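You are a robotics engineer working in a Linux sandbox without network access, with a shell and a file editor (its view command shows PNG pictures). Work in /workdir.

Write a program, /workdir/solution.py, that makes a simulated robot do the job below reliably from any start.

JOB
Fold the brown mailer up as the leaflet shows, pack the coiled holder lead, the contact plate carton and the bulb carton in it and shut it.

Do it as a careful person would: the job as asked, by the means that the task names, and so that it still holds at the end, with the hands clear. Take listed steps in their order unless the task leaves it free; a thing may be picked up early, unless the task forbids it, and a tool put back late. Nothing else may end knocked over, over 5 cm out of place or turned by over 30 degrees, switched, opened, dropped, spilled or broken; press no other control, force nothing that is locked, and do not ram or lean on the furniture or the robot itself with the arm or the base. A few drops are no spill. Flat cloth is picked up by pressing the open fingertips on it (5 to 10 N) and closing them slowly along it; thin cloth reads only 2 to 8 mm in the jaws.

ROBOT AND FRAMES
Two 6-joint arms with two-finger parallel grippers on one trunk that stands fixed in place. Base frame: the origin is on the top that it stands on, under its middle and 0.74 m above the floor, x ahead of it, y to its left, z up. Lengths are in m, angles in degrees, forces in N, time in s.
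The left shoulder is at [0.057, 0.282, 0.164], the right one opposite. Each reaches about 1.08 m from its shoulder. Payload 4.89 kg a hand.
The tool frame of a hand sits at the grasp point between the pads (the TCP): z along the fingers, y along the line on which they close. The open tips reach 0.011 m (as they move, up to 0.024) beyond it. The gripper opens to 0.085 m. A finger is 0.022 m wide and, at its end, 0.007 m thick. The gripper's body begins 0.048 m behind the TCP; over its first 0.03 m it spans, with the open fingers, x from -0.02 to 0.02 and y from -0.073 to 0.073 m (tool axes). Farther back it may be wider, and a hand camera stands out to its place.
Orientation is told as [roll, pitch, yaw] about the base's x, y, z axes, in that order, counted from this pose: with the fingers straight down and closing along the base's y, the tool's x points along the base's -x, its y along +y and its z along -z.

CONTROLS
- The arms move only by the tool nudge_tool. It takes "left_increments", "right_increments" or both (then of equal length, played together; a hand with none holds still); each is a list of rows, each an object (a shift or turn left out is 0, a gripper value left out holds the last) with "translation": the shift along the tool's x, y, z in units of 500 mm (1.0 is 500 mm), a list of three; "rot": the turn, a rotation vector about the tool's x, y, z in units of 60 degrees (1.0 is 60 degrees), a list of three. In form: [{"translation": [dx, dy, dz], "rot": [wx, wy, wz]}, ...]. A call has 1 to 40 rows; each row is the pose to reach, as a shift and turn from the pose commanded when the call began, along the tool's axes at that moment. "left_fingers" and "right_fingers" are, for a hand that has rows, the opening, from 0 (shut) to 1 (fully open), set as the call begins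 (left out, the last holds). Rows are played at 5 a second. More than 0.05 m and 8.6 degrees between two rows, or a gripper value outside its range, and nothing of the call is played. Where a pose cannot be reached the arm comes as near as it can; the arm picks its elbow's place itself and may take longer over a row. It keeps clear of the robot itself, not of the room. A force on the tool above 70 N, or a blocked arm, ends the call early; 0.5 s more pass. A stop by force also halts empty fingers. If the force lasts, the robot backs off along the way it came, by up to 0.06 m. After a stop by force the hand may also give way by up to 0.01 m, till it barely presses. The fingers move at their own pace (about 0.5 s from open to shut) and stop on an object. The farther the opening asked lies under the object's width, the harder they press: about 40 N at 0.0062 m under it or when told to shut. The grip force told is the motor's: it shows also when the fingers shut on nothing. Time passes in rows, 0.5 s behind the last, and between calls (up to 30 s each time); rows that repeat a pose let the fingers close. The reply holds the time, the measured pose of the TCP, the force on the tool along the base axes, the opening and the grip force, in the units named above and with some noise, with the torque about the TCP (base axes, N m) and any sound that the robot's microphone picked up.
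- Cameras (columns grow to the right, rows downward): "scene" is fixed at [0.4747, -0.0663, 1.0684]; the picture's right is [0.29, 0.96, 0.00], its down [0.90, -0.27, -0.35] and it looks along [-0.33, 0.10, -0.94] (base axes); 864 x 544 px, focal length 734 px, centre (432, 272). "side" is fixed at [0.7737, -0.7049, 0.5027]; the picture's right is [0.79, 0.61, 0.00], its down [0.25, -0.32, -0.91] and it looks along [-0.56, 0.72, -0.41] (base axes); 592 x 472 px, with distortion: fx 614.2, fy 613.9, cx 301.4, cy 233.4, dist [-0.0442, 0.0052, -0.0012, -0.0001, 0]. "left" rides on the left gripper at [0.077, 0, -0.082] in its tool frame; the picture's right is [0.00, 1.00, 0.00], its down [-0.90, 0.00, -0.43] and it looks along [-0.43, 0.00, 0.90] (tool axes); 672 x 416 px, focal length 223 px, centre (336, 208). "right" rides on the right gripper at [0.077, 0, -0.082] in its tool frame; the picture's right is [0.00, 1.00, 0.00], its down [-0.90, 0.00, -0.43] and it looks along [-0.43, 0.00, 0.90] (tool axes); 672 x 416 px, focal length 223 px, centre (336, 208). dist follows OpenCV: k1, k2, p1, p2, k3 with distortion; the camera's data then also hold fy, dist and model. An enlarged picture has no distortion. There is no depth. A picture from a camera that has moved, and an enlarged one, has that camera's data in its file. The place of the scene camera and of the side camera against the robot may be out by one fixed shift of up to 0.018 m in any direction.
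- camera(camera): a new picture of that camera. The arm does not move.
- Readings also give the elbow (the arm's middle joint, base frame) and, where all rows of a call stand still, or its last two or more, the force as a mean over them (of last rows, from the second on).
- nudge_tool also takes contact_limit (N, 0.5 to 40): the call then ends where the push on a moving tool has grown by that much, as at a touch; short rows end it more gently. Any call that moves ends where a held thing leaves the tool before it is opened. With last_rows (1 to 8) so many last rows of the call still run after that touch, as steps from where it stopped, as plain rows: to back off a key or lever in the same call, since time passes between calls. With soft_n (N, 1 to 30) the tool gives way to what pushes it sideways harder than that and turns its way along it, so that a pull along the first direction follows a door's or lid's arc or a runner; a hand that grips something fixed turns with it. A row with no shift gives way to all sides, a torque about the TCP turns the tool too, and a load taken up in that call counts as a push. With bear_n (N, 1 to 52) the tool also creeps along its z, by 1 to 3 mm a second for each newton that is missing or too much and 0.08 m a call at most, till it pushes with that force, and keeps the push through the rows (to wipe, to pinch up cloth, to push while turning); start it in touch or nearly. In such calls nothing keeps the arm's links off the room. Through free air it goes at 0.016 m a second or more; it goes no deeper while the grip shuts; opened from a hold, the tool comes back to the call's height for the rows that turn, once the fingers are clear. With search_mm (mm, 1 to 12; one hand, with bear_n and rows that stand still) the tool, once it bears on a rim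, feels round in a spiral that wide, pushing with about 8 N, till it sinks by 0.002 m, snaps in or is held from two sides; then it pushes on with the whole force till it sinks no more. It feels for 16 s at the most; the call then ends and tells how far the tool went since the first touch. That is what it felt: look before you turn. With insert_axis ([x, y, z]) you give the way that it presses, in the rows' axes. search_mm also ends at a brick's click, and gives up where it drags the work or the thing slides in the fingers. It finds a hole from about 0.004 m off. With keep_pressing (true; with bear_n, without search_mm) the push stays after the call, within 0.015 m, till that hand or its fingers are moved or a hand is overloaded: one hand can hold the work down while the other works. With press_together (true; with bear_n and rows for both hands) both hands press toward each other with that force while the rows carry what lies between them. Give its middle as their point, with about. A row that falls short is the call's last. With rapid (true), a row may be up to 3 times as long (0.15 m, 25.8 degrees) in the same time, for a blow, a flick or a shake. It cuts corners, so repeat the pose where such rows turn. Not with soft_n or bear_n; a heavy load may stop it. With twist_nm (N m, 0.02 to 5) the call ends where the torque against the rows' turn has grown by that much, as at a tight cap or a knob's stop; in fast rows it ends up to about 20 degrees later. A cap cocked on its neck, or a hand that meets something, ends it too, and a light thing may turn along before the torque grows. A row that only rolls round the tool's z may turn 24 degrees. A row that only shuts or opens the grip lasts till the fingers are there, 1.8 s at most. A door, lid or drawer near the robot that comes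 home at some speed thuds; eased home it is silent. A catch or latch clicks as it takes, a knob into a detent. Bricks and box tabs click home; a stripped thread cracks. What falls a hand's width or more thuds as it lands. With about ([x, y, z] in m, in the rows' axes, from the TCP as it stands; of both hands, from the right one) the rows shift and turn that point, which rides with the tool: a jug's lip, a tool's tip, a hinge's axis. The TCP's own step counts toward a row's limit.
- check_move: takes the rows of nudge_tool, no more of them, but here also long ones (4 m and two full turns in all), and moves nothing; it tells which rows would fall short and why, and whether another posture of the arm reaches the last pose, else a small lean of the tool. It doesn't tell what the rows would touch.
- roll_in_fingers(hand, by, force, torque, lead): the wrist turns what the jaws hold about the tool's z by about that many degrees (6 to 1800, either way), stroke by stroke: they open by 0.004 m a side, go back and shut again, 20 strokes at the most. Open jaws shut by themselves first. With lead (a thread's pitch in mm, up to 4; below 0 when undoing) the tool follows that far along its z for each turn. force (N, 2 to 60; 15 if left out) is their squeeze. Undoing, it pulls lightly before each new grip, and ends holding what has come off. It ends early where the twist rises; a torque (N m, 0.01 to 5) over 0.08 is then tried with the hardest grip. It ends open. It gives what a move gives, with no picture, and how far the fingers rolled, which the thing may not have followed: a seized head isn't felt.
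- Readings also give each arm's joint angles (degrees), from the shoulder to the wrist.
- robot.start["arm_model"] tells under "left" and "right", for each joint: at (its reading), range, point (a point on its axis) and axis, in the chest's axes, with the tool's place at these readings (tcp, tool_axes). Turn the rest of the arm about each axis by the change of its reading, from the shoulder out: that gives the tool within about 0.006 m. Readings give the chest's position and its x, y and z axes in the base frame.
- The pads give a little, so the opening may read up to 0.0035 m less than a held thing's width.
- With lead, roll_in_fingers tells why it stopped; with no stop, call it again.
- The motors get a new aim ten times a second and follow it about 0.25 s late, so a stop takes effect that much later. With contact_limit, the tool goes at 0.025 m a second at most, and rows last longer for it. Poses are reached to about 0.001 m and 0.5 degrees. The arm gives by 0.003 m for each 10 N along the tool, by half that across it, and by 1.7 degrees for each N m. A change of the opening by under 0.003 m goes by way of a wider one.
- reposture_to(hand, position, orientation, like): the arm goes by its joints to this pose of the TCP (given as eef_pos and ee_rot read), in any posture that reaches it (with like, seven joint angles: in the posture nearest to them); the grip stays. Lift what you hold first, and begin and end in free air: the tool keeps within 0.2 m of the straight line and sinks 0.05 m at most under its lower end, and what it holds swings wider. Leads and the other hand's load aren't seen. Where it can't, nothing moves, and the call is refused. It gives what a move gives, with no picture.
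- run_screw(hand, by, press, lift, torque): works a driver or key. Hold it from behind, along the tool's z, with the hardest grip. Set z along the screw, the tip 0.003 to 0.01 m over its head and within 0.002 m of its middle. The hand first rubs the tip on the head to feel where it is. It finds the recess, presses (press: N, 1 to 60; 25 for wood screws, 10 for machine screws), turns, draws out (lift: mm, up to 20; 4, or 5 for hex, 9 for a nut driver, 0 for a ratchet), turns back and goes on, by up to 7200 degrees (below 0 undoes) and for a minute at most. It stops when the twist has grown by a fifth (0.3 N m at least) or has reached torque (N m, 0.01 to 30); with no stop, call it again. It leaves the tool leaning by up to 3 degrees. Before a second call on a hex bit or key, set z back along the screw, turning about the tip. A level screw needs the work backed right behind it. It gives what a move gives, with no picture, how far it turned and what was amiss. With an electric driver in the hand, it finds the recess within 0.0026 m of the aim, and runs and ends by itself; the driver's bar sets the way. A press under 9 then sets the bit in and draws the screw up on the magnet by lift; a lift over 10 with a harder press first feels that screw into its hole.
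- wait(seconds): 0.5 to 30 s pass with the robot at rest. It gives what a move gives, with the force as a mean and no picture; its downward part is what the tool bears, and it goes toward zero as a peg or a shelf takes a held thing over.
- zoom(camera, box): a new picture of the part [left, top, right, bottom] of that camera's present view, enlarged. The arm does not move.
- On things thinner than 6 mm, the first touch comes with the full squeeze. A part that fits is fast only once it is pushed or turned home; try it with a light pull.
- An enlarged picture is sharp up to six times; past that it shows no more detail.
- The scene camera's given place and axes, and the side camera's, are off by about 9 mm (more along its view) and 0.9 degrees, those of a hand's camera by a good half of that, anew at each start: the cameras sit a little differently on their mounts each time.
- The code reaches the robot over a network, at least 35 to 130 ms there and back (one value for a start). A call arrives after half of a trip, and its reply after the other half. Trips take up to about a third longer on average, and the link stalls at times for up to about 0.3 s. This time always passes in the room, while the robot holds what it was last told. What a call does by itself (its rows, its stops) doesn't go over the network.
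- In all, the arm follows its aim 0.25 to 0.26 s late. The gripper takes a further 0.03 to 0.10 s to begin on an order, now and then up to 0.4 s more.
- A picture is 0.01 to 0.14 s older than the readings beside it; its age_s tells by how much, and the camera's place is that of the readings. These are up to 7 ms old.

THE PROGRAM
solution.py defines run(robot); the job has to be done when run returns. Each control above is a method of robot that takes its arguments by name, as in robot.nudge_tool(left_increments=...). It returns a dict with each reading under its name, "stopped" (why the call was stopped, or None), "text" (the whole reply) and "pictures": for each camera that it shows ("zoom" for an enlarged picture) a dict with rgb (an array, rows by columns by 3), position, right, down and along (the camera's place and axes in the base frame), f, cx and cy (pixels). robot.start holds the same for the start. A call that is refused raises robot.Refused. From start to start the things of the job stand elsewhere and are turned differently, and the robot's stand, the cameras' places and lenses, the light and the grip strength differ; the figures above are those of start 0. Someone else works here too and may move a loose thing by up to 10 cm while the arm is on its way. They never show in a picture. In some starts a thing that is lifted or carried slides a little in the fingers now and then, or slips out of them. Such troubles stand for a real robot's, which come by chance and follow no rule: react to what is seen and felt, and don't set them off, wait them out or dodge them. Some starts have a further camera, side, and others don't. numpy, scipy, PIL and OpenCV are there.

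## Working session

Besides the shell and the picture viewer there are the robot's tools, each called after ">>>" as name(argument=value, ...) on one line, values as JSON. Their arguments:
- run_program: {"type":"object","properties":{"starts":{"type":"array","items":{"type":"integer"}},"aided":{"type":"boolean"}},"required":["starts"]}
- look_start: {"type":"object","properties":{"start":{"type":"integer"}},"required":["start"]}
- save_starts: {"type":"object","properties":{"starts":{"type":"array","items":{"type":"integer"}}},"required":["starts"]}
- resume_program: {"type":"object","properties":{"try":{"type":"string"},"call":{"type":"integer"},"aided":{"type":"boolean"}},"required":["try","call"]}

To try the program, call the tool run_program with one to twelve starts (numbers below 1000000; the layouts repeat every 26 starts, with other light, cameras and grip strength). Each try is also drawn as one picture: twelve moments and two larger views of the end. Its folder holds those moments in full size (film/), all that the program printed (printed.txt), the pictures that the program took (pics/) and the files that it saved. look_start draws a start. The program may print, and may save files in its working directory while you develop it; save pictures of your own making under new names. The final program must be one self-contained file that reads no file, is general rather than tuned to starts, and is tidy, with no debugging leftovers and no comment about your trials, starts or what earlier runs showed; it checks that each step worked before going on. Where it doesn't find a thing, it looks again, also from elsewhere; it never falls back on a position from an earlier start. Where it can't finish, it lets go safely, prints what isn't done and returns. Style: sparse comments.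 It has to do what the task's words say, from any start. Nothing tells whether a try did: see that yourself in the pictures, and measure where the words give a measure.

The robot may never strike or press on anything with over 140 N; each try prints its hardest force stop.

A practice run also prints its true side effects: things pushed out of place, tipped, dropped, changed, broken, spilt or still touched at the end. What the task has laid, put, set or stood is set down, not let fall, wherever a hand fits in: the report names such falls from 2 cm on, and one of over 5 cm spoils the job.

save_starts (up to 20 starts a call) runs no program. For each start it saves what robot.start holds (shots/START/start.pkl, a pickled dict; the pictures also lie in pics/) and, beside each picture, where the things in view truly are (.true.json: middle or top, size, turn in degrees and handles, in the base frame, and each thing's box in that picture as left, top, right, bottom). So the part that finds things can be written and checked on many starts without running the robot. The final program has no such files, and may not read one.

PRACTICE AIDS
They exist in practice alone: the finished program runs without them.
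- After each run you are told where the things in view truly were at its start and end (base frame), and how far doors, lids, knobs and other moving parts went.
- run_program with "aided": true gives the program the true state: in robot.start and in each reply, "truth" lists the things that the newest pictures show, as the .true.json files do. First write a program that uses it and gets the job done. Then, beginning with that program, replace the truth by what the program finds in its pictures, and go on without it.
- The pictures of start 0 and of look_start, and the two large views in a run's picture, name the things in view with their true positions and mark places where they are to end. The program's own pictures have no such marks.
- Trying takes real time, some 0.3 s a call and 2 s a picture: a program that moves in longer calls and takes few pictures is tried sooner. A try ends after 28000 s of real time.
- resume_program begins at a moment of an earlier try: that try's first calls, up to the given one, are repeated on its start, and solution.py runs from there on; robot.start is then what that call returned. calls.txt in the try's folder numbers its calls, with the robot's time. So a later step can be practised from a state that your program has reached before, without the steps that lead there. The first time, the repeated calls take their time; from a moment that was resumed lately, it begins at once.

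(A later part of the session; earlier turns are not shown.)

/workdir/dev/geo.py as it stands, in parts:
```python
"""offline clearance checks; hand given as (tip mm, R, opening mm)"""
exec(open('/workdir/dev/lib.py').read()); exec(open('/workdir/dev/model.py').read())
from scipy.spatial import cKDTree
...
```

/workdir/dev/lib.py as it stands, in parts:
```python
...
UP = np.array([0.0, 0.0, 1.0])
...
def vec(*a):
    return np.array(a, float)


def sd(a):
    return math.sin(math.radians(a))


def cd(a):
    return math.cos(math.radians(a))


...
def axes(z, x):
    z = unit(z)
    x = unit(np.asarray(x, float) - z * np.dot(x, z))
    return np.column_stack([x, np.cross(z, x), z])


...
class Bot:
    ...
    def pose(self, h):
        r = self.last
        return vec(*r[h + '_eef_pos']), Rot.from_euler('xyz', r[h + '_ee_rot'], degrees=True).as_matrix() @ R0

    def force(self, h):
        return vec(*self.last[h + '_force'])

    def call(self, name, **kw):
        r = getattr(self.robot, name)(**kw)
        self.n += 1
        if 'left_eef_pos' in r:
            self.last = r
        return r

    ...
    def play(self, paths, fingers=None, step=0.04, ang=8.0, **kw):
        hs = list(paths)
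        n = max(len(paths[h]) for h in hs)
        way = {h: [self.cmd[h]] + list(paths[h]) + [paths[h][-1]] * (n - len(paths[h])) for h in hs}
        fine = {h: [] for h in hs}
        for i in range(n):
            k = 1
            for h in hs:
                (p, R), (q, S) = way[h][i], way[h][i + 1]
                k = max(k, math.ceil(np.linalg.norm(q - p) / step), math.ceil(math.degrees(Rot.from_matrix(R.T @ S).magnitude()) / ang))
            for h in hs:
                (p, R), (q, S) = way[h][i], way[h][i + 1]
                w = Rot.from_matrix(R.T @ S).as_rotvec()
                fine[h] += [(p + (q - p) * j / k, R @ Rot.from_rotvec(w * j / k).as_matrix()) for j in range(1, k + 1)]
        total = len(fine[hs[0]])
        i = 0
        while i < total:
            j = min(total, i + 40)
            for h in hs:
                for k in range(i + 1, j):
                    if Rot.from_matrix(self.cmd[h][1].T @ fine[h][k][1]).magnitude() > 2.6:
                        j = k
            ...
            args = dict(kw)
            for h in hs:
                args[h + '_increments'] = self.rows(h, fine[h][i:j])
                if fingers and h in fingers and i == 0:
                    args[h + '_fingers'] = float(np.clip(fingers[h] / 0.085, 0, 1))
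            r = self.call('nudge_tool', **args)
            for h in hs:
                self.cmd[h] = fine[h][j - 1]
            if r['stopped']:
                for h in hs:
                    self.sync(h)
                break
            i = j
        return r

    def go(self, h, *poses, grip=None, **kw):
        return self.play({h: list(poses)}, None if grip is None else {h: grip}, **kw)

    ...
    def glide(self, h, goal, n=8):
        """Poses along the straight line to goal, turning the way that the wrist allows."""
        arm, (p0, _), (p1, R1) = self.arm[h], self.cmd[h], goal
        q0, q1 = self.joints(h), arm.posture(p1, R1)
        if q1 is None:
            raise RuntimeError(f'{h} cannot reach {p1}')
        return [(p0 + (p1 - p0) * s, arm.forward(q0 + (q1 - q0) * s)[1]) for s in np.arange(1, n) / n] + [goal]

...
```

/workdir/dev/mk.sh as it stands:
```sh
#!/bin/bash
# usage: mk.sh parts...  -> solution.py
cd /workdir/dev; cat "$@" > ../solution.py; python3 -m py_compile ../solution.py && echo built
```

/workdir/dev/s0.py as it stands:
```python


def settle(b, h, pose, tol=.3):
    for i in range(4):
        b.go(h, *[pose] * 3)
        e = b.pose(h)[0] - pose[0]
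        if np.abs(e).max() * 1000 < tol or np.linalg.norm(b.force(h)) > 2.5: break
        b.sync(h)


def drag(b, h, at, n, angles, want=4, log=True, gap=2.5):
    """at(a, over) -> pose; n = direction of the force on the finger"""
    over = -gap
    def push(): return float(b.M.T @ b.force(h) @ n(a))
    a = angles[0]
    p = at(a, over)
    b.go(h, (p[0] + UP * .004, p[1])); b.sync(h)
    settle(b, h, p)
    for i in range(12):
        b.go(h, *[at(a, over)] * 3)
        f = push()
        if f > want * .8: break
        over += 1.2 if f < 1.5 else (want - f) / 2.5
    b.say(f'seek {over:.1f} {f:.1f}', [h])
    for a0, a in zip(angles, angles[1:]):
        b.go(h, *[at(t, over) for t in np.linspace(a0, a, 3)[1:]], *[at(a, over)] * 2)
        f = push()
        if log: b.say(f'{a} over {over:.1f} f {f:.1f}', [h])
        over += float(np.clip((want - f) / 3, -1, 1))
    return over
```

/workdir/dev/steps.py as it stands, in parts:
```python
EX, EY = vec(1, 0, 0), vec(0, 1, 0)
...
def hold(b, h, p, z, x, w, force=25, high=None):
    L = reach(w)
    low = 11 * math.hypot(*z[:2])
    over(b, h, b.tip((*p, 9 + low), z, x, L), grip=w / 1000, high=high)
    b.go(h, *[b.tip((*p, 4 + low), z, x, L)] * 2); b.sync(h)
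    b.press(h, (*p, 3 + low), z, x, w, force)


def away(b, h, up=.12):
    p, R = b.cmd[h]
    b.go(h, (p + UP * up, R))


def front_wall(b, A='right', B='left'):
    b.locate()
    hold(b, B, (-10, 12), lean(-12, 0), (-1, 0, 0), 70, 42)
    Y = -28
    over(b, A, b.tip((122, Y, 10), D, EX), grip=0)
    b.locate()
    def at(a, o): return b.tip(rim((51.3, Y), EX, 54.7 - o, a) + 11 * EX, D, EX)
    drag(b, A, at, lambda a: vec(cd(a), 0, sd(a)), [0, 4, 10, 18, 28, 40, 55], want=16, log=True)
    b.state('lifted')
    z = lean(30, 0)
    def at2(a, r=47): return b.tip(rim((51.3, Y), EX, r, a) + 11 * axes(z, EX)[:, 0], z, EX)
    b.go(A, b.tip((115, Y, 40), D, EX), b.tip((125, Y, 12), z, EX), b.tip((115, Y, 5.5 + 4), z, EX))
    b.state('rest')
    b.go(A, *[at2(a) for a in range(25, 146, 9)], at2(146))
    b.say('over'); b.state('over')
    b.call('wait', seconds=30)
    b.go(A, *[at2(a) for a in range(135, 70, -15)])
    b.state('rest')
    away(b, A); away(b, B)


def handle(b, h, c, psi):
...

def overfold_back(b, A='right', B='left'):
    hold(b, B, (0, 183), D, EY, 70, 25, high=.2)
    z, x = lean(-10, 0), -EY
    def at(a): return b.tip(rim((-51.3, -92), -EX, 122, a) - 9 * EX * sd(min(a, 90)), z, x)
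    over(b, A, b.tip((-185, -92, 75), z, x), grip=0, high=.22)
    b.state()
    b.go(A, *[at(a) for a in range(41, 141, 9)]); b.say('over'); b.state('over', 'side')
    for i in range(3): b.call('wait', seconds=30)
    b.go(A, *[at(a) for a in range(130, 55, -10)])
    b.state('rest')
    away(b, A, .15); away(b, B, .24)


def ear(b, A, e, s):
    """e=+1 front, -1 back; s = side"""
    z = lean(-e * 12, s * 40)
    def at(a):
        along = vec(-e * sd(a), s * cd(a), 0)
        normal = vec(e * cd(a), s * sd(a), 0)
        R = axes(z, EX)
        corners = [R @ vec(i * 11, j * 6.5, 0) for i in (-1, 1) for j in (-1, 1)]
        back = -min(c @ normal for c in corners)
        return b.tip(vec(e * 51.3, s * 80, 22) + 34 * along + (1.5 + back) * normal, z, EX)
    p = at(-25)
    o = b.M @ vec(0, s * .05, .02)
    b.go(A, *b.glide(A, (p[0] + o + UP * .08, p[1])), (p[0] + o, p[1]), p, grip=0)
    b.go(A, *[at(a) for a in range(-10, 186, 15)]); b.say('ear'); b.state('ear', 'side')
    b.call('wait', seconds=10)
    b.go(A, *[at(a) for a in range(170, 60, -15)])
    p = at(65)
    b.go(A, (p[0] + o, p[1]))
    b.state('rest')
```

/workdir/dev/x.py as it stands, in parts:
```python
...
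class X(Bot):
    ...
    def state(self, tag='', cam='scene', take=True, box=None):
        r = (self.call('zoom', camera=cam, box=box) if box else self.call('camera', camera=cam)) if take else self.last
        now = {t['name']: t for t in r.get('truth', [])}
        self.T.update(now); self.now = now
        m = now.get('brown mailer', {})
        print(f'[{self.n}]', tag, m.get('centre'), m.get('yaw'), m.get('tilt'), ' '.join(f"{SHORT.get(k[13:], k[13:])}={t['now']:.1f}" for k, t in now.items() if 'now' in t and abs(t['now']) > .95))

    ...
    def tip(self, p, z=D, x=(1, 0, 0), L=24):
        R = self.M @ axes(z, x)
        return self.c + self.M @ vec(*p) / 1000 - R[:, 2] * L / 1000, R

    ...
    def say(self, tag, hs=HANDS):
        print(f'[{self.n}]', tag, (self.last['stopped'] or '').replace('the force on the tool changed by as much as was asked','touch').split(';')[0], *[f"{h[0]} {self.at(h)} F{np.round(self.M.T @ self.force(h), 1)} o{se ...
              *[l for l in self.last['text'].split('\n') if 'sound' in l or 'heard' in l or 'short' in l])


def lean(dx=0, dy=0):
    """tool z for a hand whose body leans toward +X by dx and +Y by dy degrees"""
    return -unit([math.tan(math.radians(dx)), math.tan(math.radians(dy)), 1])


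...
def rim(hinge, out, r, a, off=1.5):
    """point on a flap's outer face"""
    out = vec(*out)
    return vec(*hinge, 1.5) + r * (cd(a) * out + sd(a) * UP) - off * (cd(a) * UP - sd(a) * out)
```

View /tmp/a.png

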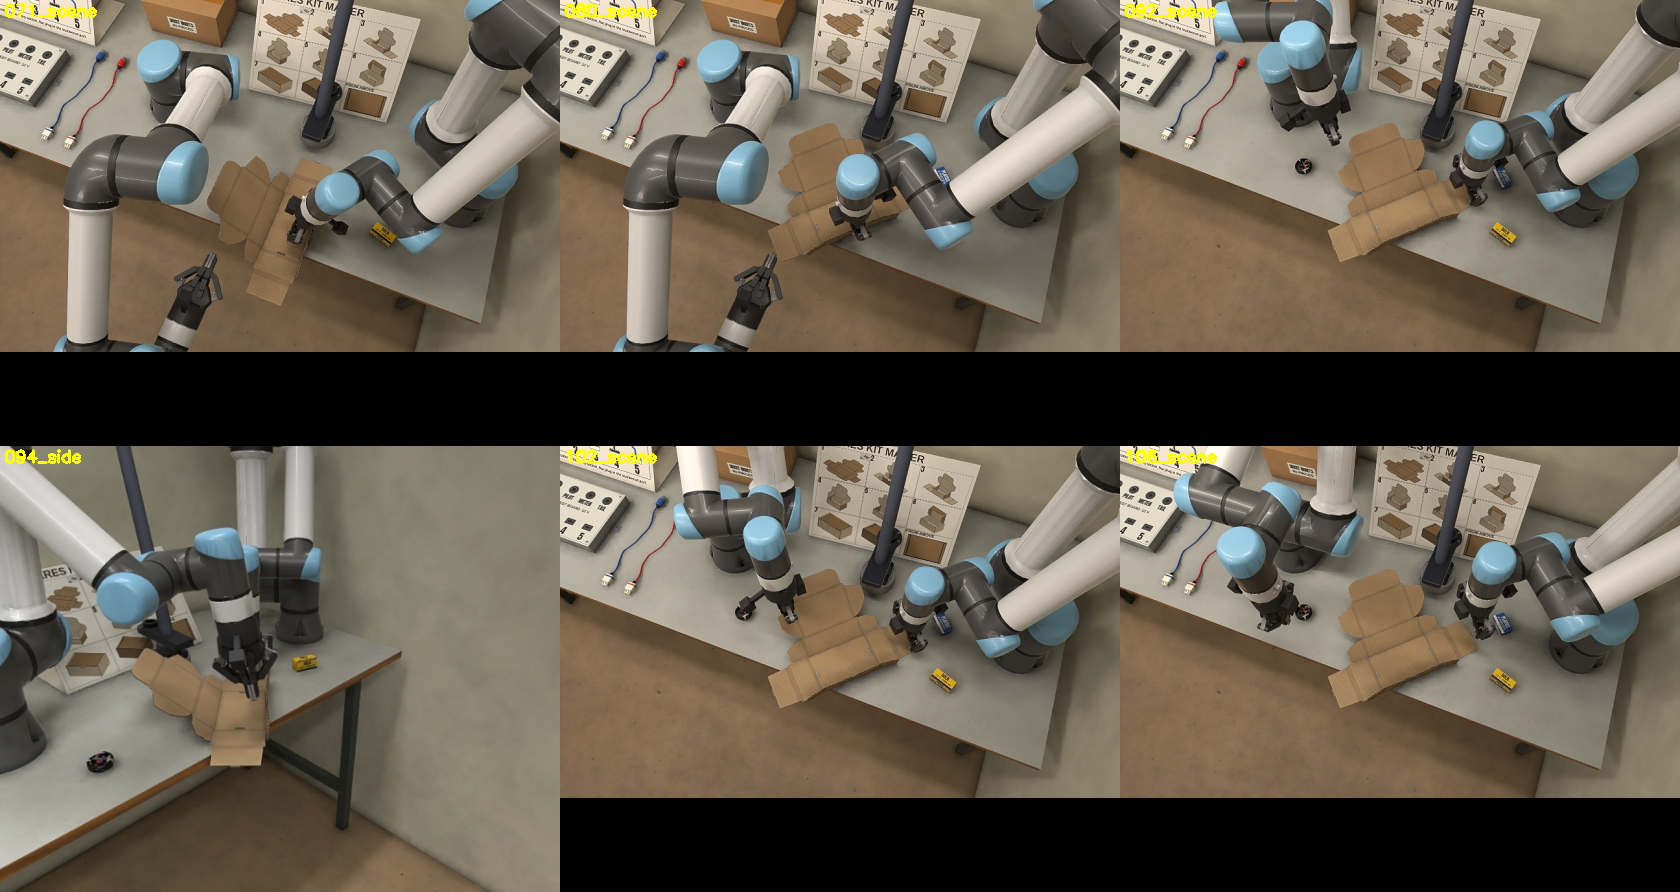

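```bash
cd /workdir
python3 - <<'EOF'
s=open('/workdir/dev/steps.py').read()
s=s[:s.index('def overfold_back')]
s=s.replace("want=16, log=True","want=16, log=False")
s+='''def overfold_back(b, A='right', B='left'):
    hold(b, B, (0, 183), D, EY, 70, 25, high=.2)
    z, x = vec(0, cd(15), -sd(15)), UP
    def at(a, Y=-88): return b.tip(rim((-51.3, Y), -EX, 112, a, 1.5 + 11), z, x)
    b.go(A, *b.glide(A, at(30, -170)), at(30), grip=0)
    b.go(A, *[at(a) for a in range(40, 141, 10)]); b.say('over'); b.state('over', 'side')
    for i in range(2): b.call('wait', seconds=30)
    b.go(A, *[at(a) for a in range(130, 55, -10)], at(60, -170))
    b.state('rest')
    away(b, B, .24)


def touch(b, point, normal, z, x, w=0):
    """pose whose foremost tip corner lies on the plane through point"""
    R = axes(z, x)
    back = max(abs(R[:, 0] @ normal) * 11 + abs(R[:, 1] @ normal) * 6.5, abs(R[:, 0] @ normal) * 8 + abs(R[:, 1] @ normal) * 13 + 6 * R[:, 2] @ normal)
    return b.tip(point + back * normal, z, x)


def ear(b, A, e, s):
    """e=+1 front, -1 back; s = side"""
    z = lean(-e * 12, s * 40)
    def at(a):
        along, normal = vec(-e * sd(a), s * cd(a), 0), vec(e * cd(a), s * sd(a), 0)
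        return touch(b, vec(e * 53, s * 80, 18) + 34 * along + 1.5 * normal, normal, z, EX)
    p = at(-25)
    o = b.M @ vec(0, s * .05, .02)
    b.go(A, *b.glide(A, (p[0] + o * 1.5, p[1])), p, grip=0)
    b.go(A, *[at(a) for a in range(-10, 171, 15)]); b.state('ear', 'side')
    b.call('wait', seconds=10)
    b.go(A, *[at(a) for a in range(155, 60, -15)])
    p = at(65)
    b.go(A, (p[0] + o, p[1]))
    b.state('rest')


def upright(b, A, e, s):
    z = lean(e * 15, s * 40)
    def at(X, Y=62): return touch(b, vec(e * X, s * Y, 36), e * EX, z, EX)
    b.go(A, at(90, 150), at(90), at(52)); b.state('push')
    b.go(A, at(75), at(75, 150)); b.state('rest')
'''
open('/workdir/dev/steps.py','w').write(s)
s=open('/workdir/dev/lib.py').read()
s=s.replace("""            if r['stopped']:
""","""            for h in hs:
                miss = np.linalg.norm(self.pose(h)[0] - self.cmd[h][0]) - np.linalg.norm(self.force(h)) * .0004
                if miss > .006 and not r['stopped']:
                    raise RuntimeError(f'{h} short by {miss:.3f} ' + r['text'].split('truth')[0][:400])
            if r['stopped']:
                print('   STOP', r['stopped'][:100])
""")
open('/workdir/dev/lib.py','w').write(s)
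EOF
cat > dev/e1.py <<'EOF'


def run(robot):
    b = X(robot)
    handle(b, 'left', (.30, .03), 55)
    overfold_back(b)
    handle(b, 'left', (.29, .03), 90)
    hold(b, 'left', (15, 40), D, EX, 50, 20)
    ear(b, 'right', -1, -1)
    upright(b, 'right', -1, -1)
    ear(b, 'right', 1, -1)
    upright(b, 'right', 1, -1)
EOF
dev/mk.sh lib.py model.py x.py s0.py steps.py e1.py
```

```text
built
```

>>> resume_program(try="031_start8", call=57, aided=true)

```text
start 8: the program ran to its end; ended at 282 s after 58 calls; force stops 0; side effects: kit box is still touched; picture: runs/032_start8/film.png
truly, at the start (base frame, m): brown mailer middle [0.217, -0.008, 0.002], turned 94.0 degrees; coiled holder lead middle [0.235, -0.31, 0.009], turned 139.0 degrees; brown mailer inside top [0.213, -0.008, 0.003], turned 94.0 degrees; contact plate carton middle [0.072, 0.213, 0.01], turned 41.0 degrees; bulb carton middle [0.227, 0.257, 0.014], turned 71.0 degrees; brown mailer left front ear middle [0.302, -0.104, 0.002], turned to -0.0 degrees (shut 90.0, open 0.0); brown mailer front wall middle [0.296, -0.002, 0.002], turned to 0.0 degrees (shut 90.0, open 0.0)
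truly, at the end (base frame, m): brown mailer middle [0.29, 0.029, 0.002], turned 179.0 degrees; coiled holder lead middle [0.235, -0.31, 0.009], turned 139.0 degrees; contact plate carton middle [0.072, 0.213, 0.01], turned 41.0 degrees; bulb carton middle [0.227, 0.257, 0.014], turned 71.0 degrees; brown mailer front wall middle [0.291, 0.083, 0.029], turned to 85.3 degrees (shut 90.0, open 0.0); brown mailer right front ear middle [0.188, 0.087, 0.027], turned to -7.0 degrees (shut 90.0, open 0.0); brown mailer right outer wall middle [0.179, 0.031, 0.002], turned to 0.1 degrees (shut 90.0, open 0.0); brown mailer back wall middle [0.288, -0.028, 0.029], turned to 78.7 degrees (shut 90.0, open 0.0); brown mailer right back ear middle [0.186, -0.026, 0.027], turned to -1.1 degrees (shut 90.0, open 0.0); brown mailer left inner wall middle [0.461, 0.026, 0.001], turned to -0.0 degrees (shut 90.0, open 0.0); brown mailer left wall top middle [0.431, 0.026, 0.001], turned to -0.0 degrees (shut 90.0, open 0.0); brown mailer left front ear middle [0.366, 0.059, 0.029], turned to 99.7 degrees (shut 90.0, open 0.0); brown mailer left outer wall middle [0.4, 0.027, 0.001], turned to -0.0 degrees (shut 90.0, open 0.0); brown mailer lid middle [0.288, -0.043, 0.105], turned to 0.7 degrees (shut 90.0, open 0.0); brown mailer left back ear middle [0.368, -0.007, 0.031], turned to 92.9 degrees (shut 90.0, open 0.0); brown mailer right lid wing middle [0.196, -0.041, 0.105], turned to 0.0 degrees (shut 90.0, open 0.0)
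truly, parts that move: brown mailer left front ear turns from 90 (shut) to 0 (open) degrees: -0 at the start, -18.4 to 167.3 on the way, 99.7 at the end; brown mailer front wall turns from 90 (shut) to 0 (open) degrees: 0 at the start, 0 to 142.8 on the way, 85.3 at the end; brown mailer back wall turns from 90 (shut) to 0 (open) degrees: -0 at the start, -0 to 100.5 on the way, 78.7 at the end; brown mailer right outer wall turns from 90 (shut) to 0 (open) degrees: -0 at the start, -0 to 0.2 on the way, 0.1 at the end; brown mailer right back ear turns from 90 (shut) to 0 (open) degrees: 0 at the start, -1.2 to 0.1 on the way, -1.1 at the end; brown mailer left outer wall turns from 90 (shut) to 0 (open) degrees: -0 at the start, -0 to 0.3 on the way, -0 at the end; brown mailer right front ear turns from 90 (shut) to 0 (open) degrees: -0 at the start, -18.4 to -0 on the way, -7 at the end; brown mailer right wall top turns from 90 (shut) to 0 (open) degrees: -0 at the start, -0.3 to -0 on the way, -0.3 at the end
[1] start [0.289, 0.03, 0.002] 180.0 0 F=85.1 lw=1.4 B=44.0 rfe=-7.1 lfe=-7.1 lid=1.0
[2] loc [0.289, 0.03, 0.002] 180.0 0 F=85.1 lw=1.4 B=44.0 rfe=-7.1 lfe=-7.1 lid=1.0
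    at 0.2888 0.0302 89.96
[5] pinch  l [53.  -0.1 23.5] F[-0.5  0.2  1.2] o2.8
[6] moved  l [51.7  0.4 23.6] F[-0.1  0.9 -0.2] o2.8
[9] loc [0.3, 0.031, 0.002] 145.0 0 F=85.2 lfe=-7.1 rfe=-7.1 B=39.2 lw=1.4
    at 0.2996 0.0305 55.19
   STOP stopped in row 8 (left hand): the arm was blocked (forearm on something outside); the commanded pose
    press left 8.1 [-2.9  5.4 39.1] [  0.  182.2   3.4]
[17] over  l [ -0.5 181.8  -5.4] F[-0.1  1.6 23.8] o69.8 r [ 27.  -88.   83.9] F[-0.9 -0.8  1.3] o0.0
[18] over [0.3, 0.031, 0.002] 145.0 0 lw=5.7 lfe=-7.1 rfe=-7.1 lid=7.0
[22] rest [0.3, 0.031, 0.002] 145.0 0 rbe=-1.2 rfe=-7.1 lw=1.5 lbe=-1.2
   STOP stopped in row 3 (left hand): the held thing left the tool; the commanded pose is now the measured o
[24] loc [0.3, 0.032, 0.002] 145.0 0 rfe=-7.1 rbe=-1.2 lw=1.5 lbe=-1.2
    at 0.2996 0.0317 55.27
   STOP stopped in row 3 (left hand): the arm was blocked (forearm on something outside); the commanded pose
[27] pinch  l [52.1 -0.2 25. ] F[ 0.7 -0.3  2.2] o2.9
[28] moved  l [51.8 -1.  24.9] F[2.8 1.2 7.4] o2.9
[31] loc [0.29, 0.03, 0.002] 180.0 0 F=85.2 lw=1.4 lfe=-7.1 B=73.0 lbe=-1.2 rbe=-1.2
    at 0.29 0.0304 89.75
    press left 7.1 [-2.4  2.9 16.9] [14.7 39.7  2.8]
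[39] ear [0.289, 0.029, 0.002] 179.0 0 lbe=156.4 F=85.1 B=72.1 lw=1.0 lfe=-7.1 rbe=-1.2
[43] rest [0.289, 0.029, 0.002] 179.0 0 F=85.1 rfe=-7.1 B=72.1 lbe=92.9 rbe=-1.2 lfe=-7.1 lw=1.0
[45] push [0.289, 0.029, 0.002] 179.0 0 lbe=93.0 F=85.1 lw=1.4 rfe=-7.0 B=92.9 rbe=-1.2
[47] rest [0.289, 0.029, 0.002] 179.0 0 F=85.1 rfe=-7.0 B=78.8 lw=1.4 rbe=-1.2 lbe=92.9
[50] ear [0.289, 0.029, 0.002] 179.0 0 lfe=167.2 F=76.0 lbe=92.9 rfe=-7.0 B=78.8 rbe=-1.2 lw=1.4
[54] rest [0.289, 0.029, 0.002] 179.0 0 F=75.9 rfe=-7.0 B=78.7 rbe=-1.1 lfe=99.7 lbe=92.9
[56] push [0.289, 0.029, 0.002] 179.0 0 F=86.9 rfe=-7.0 B=78.7 rbe=-1.1 lbe=92.9
[58] rest [0.29, 0.029, 0.002] 179.0 0 F=85.3 rfe=-7.0 B=78.7 rbe=-1.1 lfe=99.7 lbe=92.9
```

```bash
cd /workdir; ls dev; cat dev/mk.sh; cat dev/lib.py
```

```text
e1.py
e2.py
edges.py
geo.py
lib.py
mk.sh
model.py
mont.py
ortho.py
s0.py
steps.py
x.py
#!/bin/bash
# usage: mk.sh parts...  -> solution.py
cd /workdir/dev; cat "$@" > ../solution.py; python3 -m py_compile ../solution.py && echo built
import math
import numpy as np
import cv2
from scipy.spatial.transform import Rotation as Rot

R0 = np.diag([-1.0, 1.0, -1.0])
UP = np.array([0.0, 0.0, 1.0])
HANDS = ('left', 'right')
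MODEL = {'left': {'at': [1.22, 16.04, 0.0, 80.02, 96.05, 90.0, 1.22], 'range': [[-170.0, 170.0], [-95.0, 112.0], [0.0, 0.0], [2.0, 164.0], [-66.0, 273.0], [-170.0, 170.0], [-175.0, 175.0]], 'point': [[0.06, 0.42, 0.0], [0.0571, 0.282, 0.0], [0.0571, 0.282, 0.0], [0.1772, 0.4105, 0.4085], [0.5669, 0.4022, 0.3672], [0.5642, 0.2752, 0.3672], [0.6642, 0.2731, 0.2672]], 'axis': [[0.0, 0.0, -1.0], [0.0213, 0.9998, 0.0], [0.0, 0.0, 0.0], [0.0213, 0.9998, 0.0], [-0.0213, -0.9998, 0.0], [0.9998, -0.0213, 0.0], [0.0, 0.0001, 1.0]], 'slides': [False, False, False, False, False, False, False], 'tcp': [0.6642, 0.2731, 0.1251], 'tool_axes': [[-1.0, 0.0, 0.0], [0.0, 1.0, -0.0001], [0.0, -0.0001, -1.0]]}, 'right': {'at': [8.87, -0.27, 0.0, 98.79, 98.52, 90.0, 8.87], 'range': [[-170.0, 170.0], [-95.0, 112.0], [0.0, 0.0], [2.0, 164.0], [-66.0, 273.0], [-170.0, 170.0], [-175.0, 175.0]], 'point': [[0.06, -0.42, 0.0], [0.0387, -0.2837, 0.0], [0.0387, -0.2837, 0.0], [0.057, -0.4134, 0.425], [0.44, -0.3536, 0.3669], [0.4204, -0.2281, 0.3669], [0.5192, -0.2127, 0.2669]], 'axis': [[0.0, 0.0, 1.0], [-0.1542, 0.988, 0.0], [0.0, 0.0, 0.0], [-0.1542, 0.988, 0.0], [0.1542, -0.988, 0.0], [-0.988, -0.1542, 0.0001], [-0.0001, 0.0, -1.0]], 'slides': [False, False, False, False, False, False, False], 'tcp': [0.5192, -0.2127, 0.1249], 'tool_axes': [[-1.0, 0.0, 0.0001], [0.0, 1.0, 0.0], [-0.0001, 0.0, -1.0]]}}


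def vec(*a):
    return np.array(a, float)


def sd(a):
    return math.sin(math.radians(a))


def cd(a):
    return math.cos(math.radians(a))


def unit(v):
    v = np.asarray(v, float)
    return v / np.linalg.norm(v)


def turn(axis, deg):
    return Rot.from_rotvec(unit(axis) * math.radians(deg)).as_matrix()


def axes(z, x):
    z = unit(z)
    x = unit(np.asarray(x, float) - z * np.dot(x, z))
    return np.column_stack([x, np.cross(z, x), z])


def rpy(R):
    return [float(a) for a in Rot.from_matrix(R @ R0).as_euler('xyz', degrees=True)]


class Arm:
    """Kinematics of one arm, from the model that the robot gives."""
    USED = [0, 1, 3, 4, 5, 6]

    def __init__(self, model, chest):
        self.at = np.array(model['at'])[self.USED]
        self.lo, self.hi = np.array(model['range'])[self.USED].T
        self.point = np.array(model['point'])[self.USED] + chest
        self.axis = np.array([unit(model['axis'][i]) for i in self.USED])
        self.tcp = np.array(model['tcp']) + chest
        self.tool = Rot.from_matrix(np.array(model['tool_axes']).T).as_matrix()

    def forward(self, q):
        R, t = np.eye(3), np.zeros(3)
        points, dirs = [], []
        for p, a, d in zip(self.point, self.axis, np.radians(q - self.at)):
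            points.append(R @ p + t)
            dirs.append(R @ a)
            S = cv2.Rodrigues(a * d)[0]
            R, t = R @ S, t + R @ (p - S @ p)
        return R @ self.tcp + t, R @ self.tool, np.array(points), np.array(dirs)

    def solve(self, p, R, q):
        q = np.array(q, float)
        for _ in range(60):
            t, S, points, dirs = self.forward(q)
            e = np.concatenate([p - t, 0.3 * cv2.Rodrigues(R @ S.T)[0].ravel()])
            if np.linalg.norm(e) < 1e-4:
                return q
            J = np.vstack([np.cross(dirs, t - points).T, 0.3 * dirs.T])
            d = np.degrees(J.T @ np.linalg.solve(J @ J.T + 1e-5 * np.eye(6), e))
            q += d / max(1, np.abs(d).max() / 20)
        return None

    def posture(self, p, R):
        """Elbow-up joint angles for a pose, or None where it is out of reach."""
        seed = vec(45, 0, 110, 110, 90, 0)
        S = self.forward(seed)[1]
        spin = (Rot.from_matrix(S.T @ R).as_quat()[2:] * 1.0)
        seed[5] = math.degrees(2 * math.atan2(*spin)) * np.dot(self.forward(seed)[3][5], S[:, 2])
        q = self.solve(p, R, seed)
        if q is None:
            return None
        q[5] = (q[5] + 180) % 360 - 180
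        return q if np.all(q > self.lo + 1) and np.all(q < self.hi - 1) else None


class Bot:
    def __init__(self, robot):
        self.robot = robot
        self.last = robot.start
        self.arm = {h: Arm(MODEL[h], vec(0, 0, 0.164)) for h in HANDS}
        self.cmd = {h: self.pose(h) for h in HANDS}
        self.n = 0

    def pose(self, h):
        r = self.last
        return vec(*r[h + '_eef_pos']), Rot.from_euler('xyz', r[h + '_ee_rot'], degrees=True).as_matrix() @ R0

    def force(self, h):
        return vec(*self.last[h + '_force'])

    def call(self, name, **kw):
        r = getattr(self.robot, name)(**kw)
        self.n += 1
        if 'left_eef_pos' in r:
            self.last = r
        return r

    def sync(self, h):
        self.cmd[h] = self.pose(h)

    def rows(self, h, poses):
        p0, Q = self.cmd[h]
        return [{'translation': [float(a) for a in Q.T @ (p - p0) / 0.5],
                 'rot': [float(a) for a in Rot.from_matrix(Q.T @ R).as_rotvec(degrees=True) / 60]} for p, R in poses]

    def play(self, paths, fingers=None, step=0.04, ang=8.0, **kw):
        hs = list(paths)
        n = max(len(paths[h]) for h in hs)
        way = {h: [self.cmd[h]] + list(paths[h]) + [paths[h][-1]] * (n - len(paths[h])) for h in hs}
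        fine = {h: [] for h in hs}
        for i in range(n):
            k = 1
            for h in hs:
                (p, R), (q, S) = way[h][i], way[h][i + 1]
                k = max(k, math.ceil(np.linalg.norm(q - p) / step), math.ceil(math.degrees(Rot.from_matrix(R.T @ S).magnitude()) / ang))
            for h in hs:
                (p, R), (q, S) = way[h][i], way[h][i + 1]
                w = Rot.from_matrix(R.T @ S).as_rotvec()
                fine[h] += [(p + (q - p) * j / k, R @ Rot.from_rotvec(w * j / k).as_matrix()) for j in range(1, k + 1)]
        total = len(fine[hs[0]])
        i = 0
        while i < total:
            j = min(total, i + 40)
            for h in hs:
                for k in range(i + 1, j):
                    if Rot.from_matrix(self.cmd[h][1].T @ fine[h][k][1]).magnitude() > 2.6:
                        j = k
                        break
            args = dict(kw)
            for h in hs:
                args[h + '_increments'] = self.rows(h, fine[h][i:j])
                if fingers and h in fingers and i == 0:
                    args[h + '_fingers'] = float(np.clip(fingers[h] / 0.085, 0, 1))
            r = self.call('nudge_tool', **args)
            for h in hs:
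                self.cmd[h] = fine[h][j - 1]
            for h in hs:
                miss = np.linalg.norm(self.pose(h)[0] - self.cmd[h][0]) - np.linalg.norm(self.force(h)) * .0004
                if miss > .006 and not r['stopped']:
                    raise RuntimeError(f'{h} short by {miss:.3f} ' + r['text'].split('truth')[0][:400])
            if r['stopped']:
                print('   STOP', r['stopped'][:100])
                for h in hs:
                    self.sync(h)
                break
            i = j
        return r

    def go(self, h, *poses, grip=None, **kw):
        return self.play({h: list(poses)}, None if grip is None else {h: grip}, **kw)

    def joints(self, h):
        return np.array(self.last[h + '_joint angles'])[Arm.USED]

    def glide(self, h, goal, n=8):
        """Poses along the straight line to goal, turning the way that the wrist allows."""
        arm, (p0, _), (p1, R1) = self.arm[h], self.cmd[h], goal
        q0, q1 = self.joints(h), arm.posture(p1, R1)
        if q1 is None:
            raise RuntimeError(f'{h} cannot reach {p1}')
        return [(p0 + (p1 - p0) * s, arm.forward(q0 + (q1 - q0) * s)[1]) for s in np.arange(1, n) / n] + [goal]

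    def grip(self, h, w, n=2):
        return self.go(h, *[self.cmd[h]] * n, grip=w)

    def jump(self, h, p, R, like=None):
        kw = {} if like is None else {'like': [float(a) for a in like]}
        r = self.call('reposture_to', hand=h, position=[float(a) for a in p], orientation=rpy(R), **kw)
        self.cmd[h] = (np.array(p, float), R)
        return r

    def look(self, cam):
        return self.call('camera', camera=cam)['pictures'][cam]

    def zoom(self, cam, box):
        return self.call('zoom', camera=cam, box=[int(a) for a in box])['pictures']['zoom']
```

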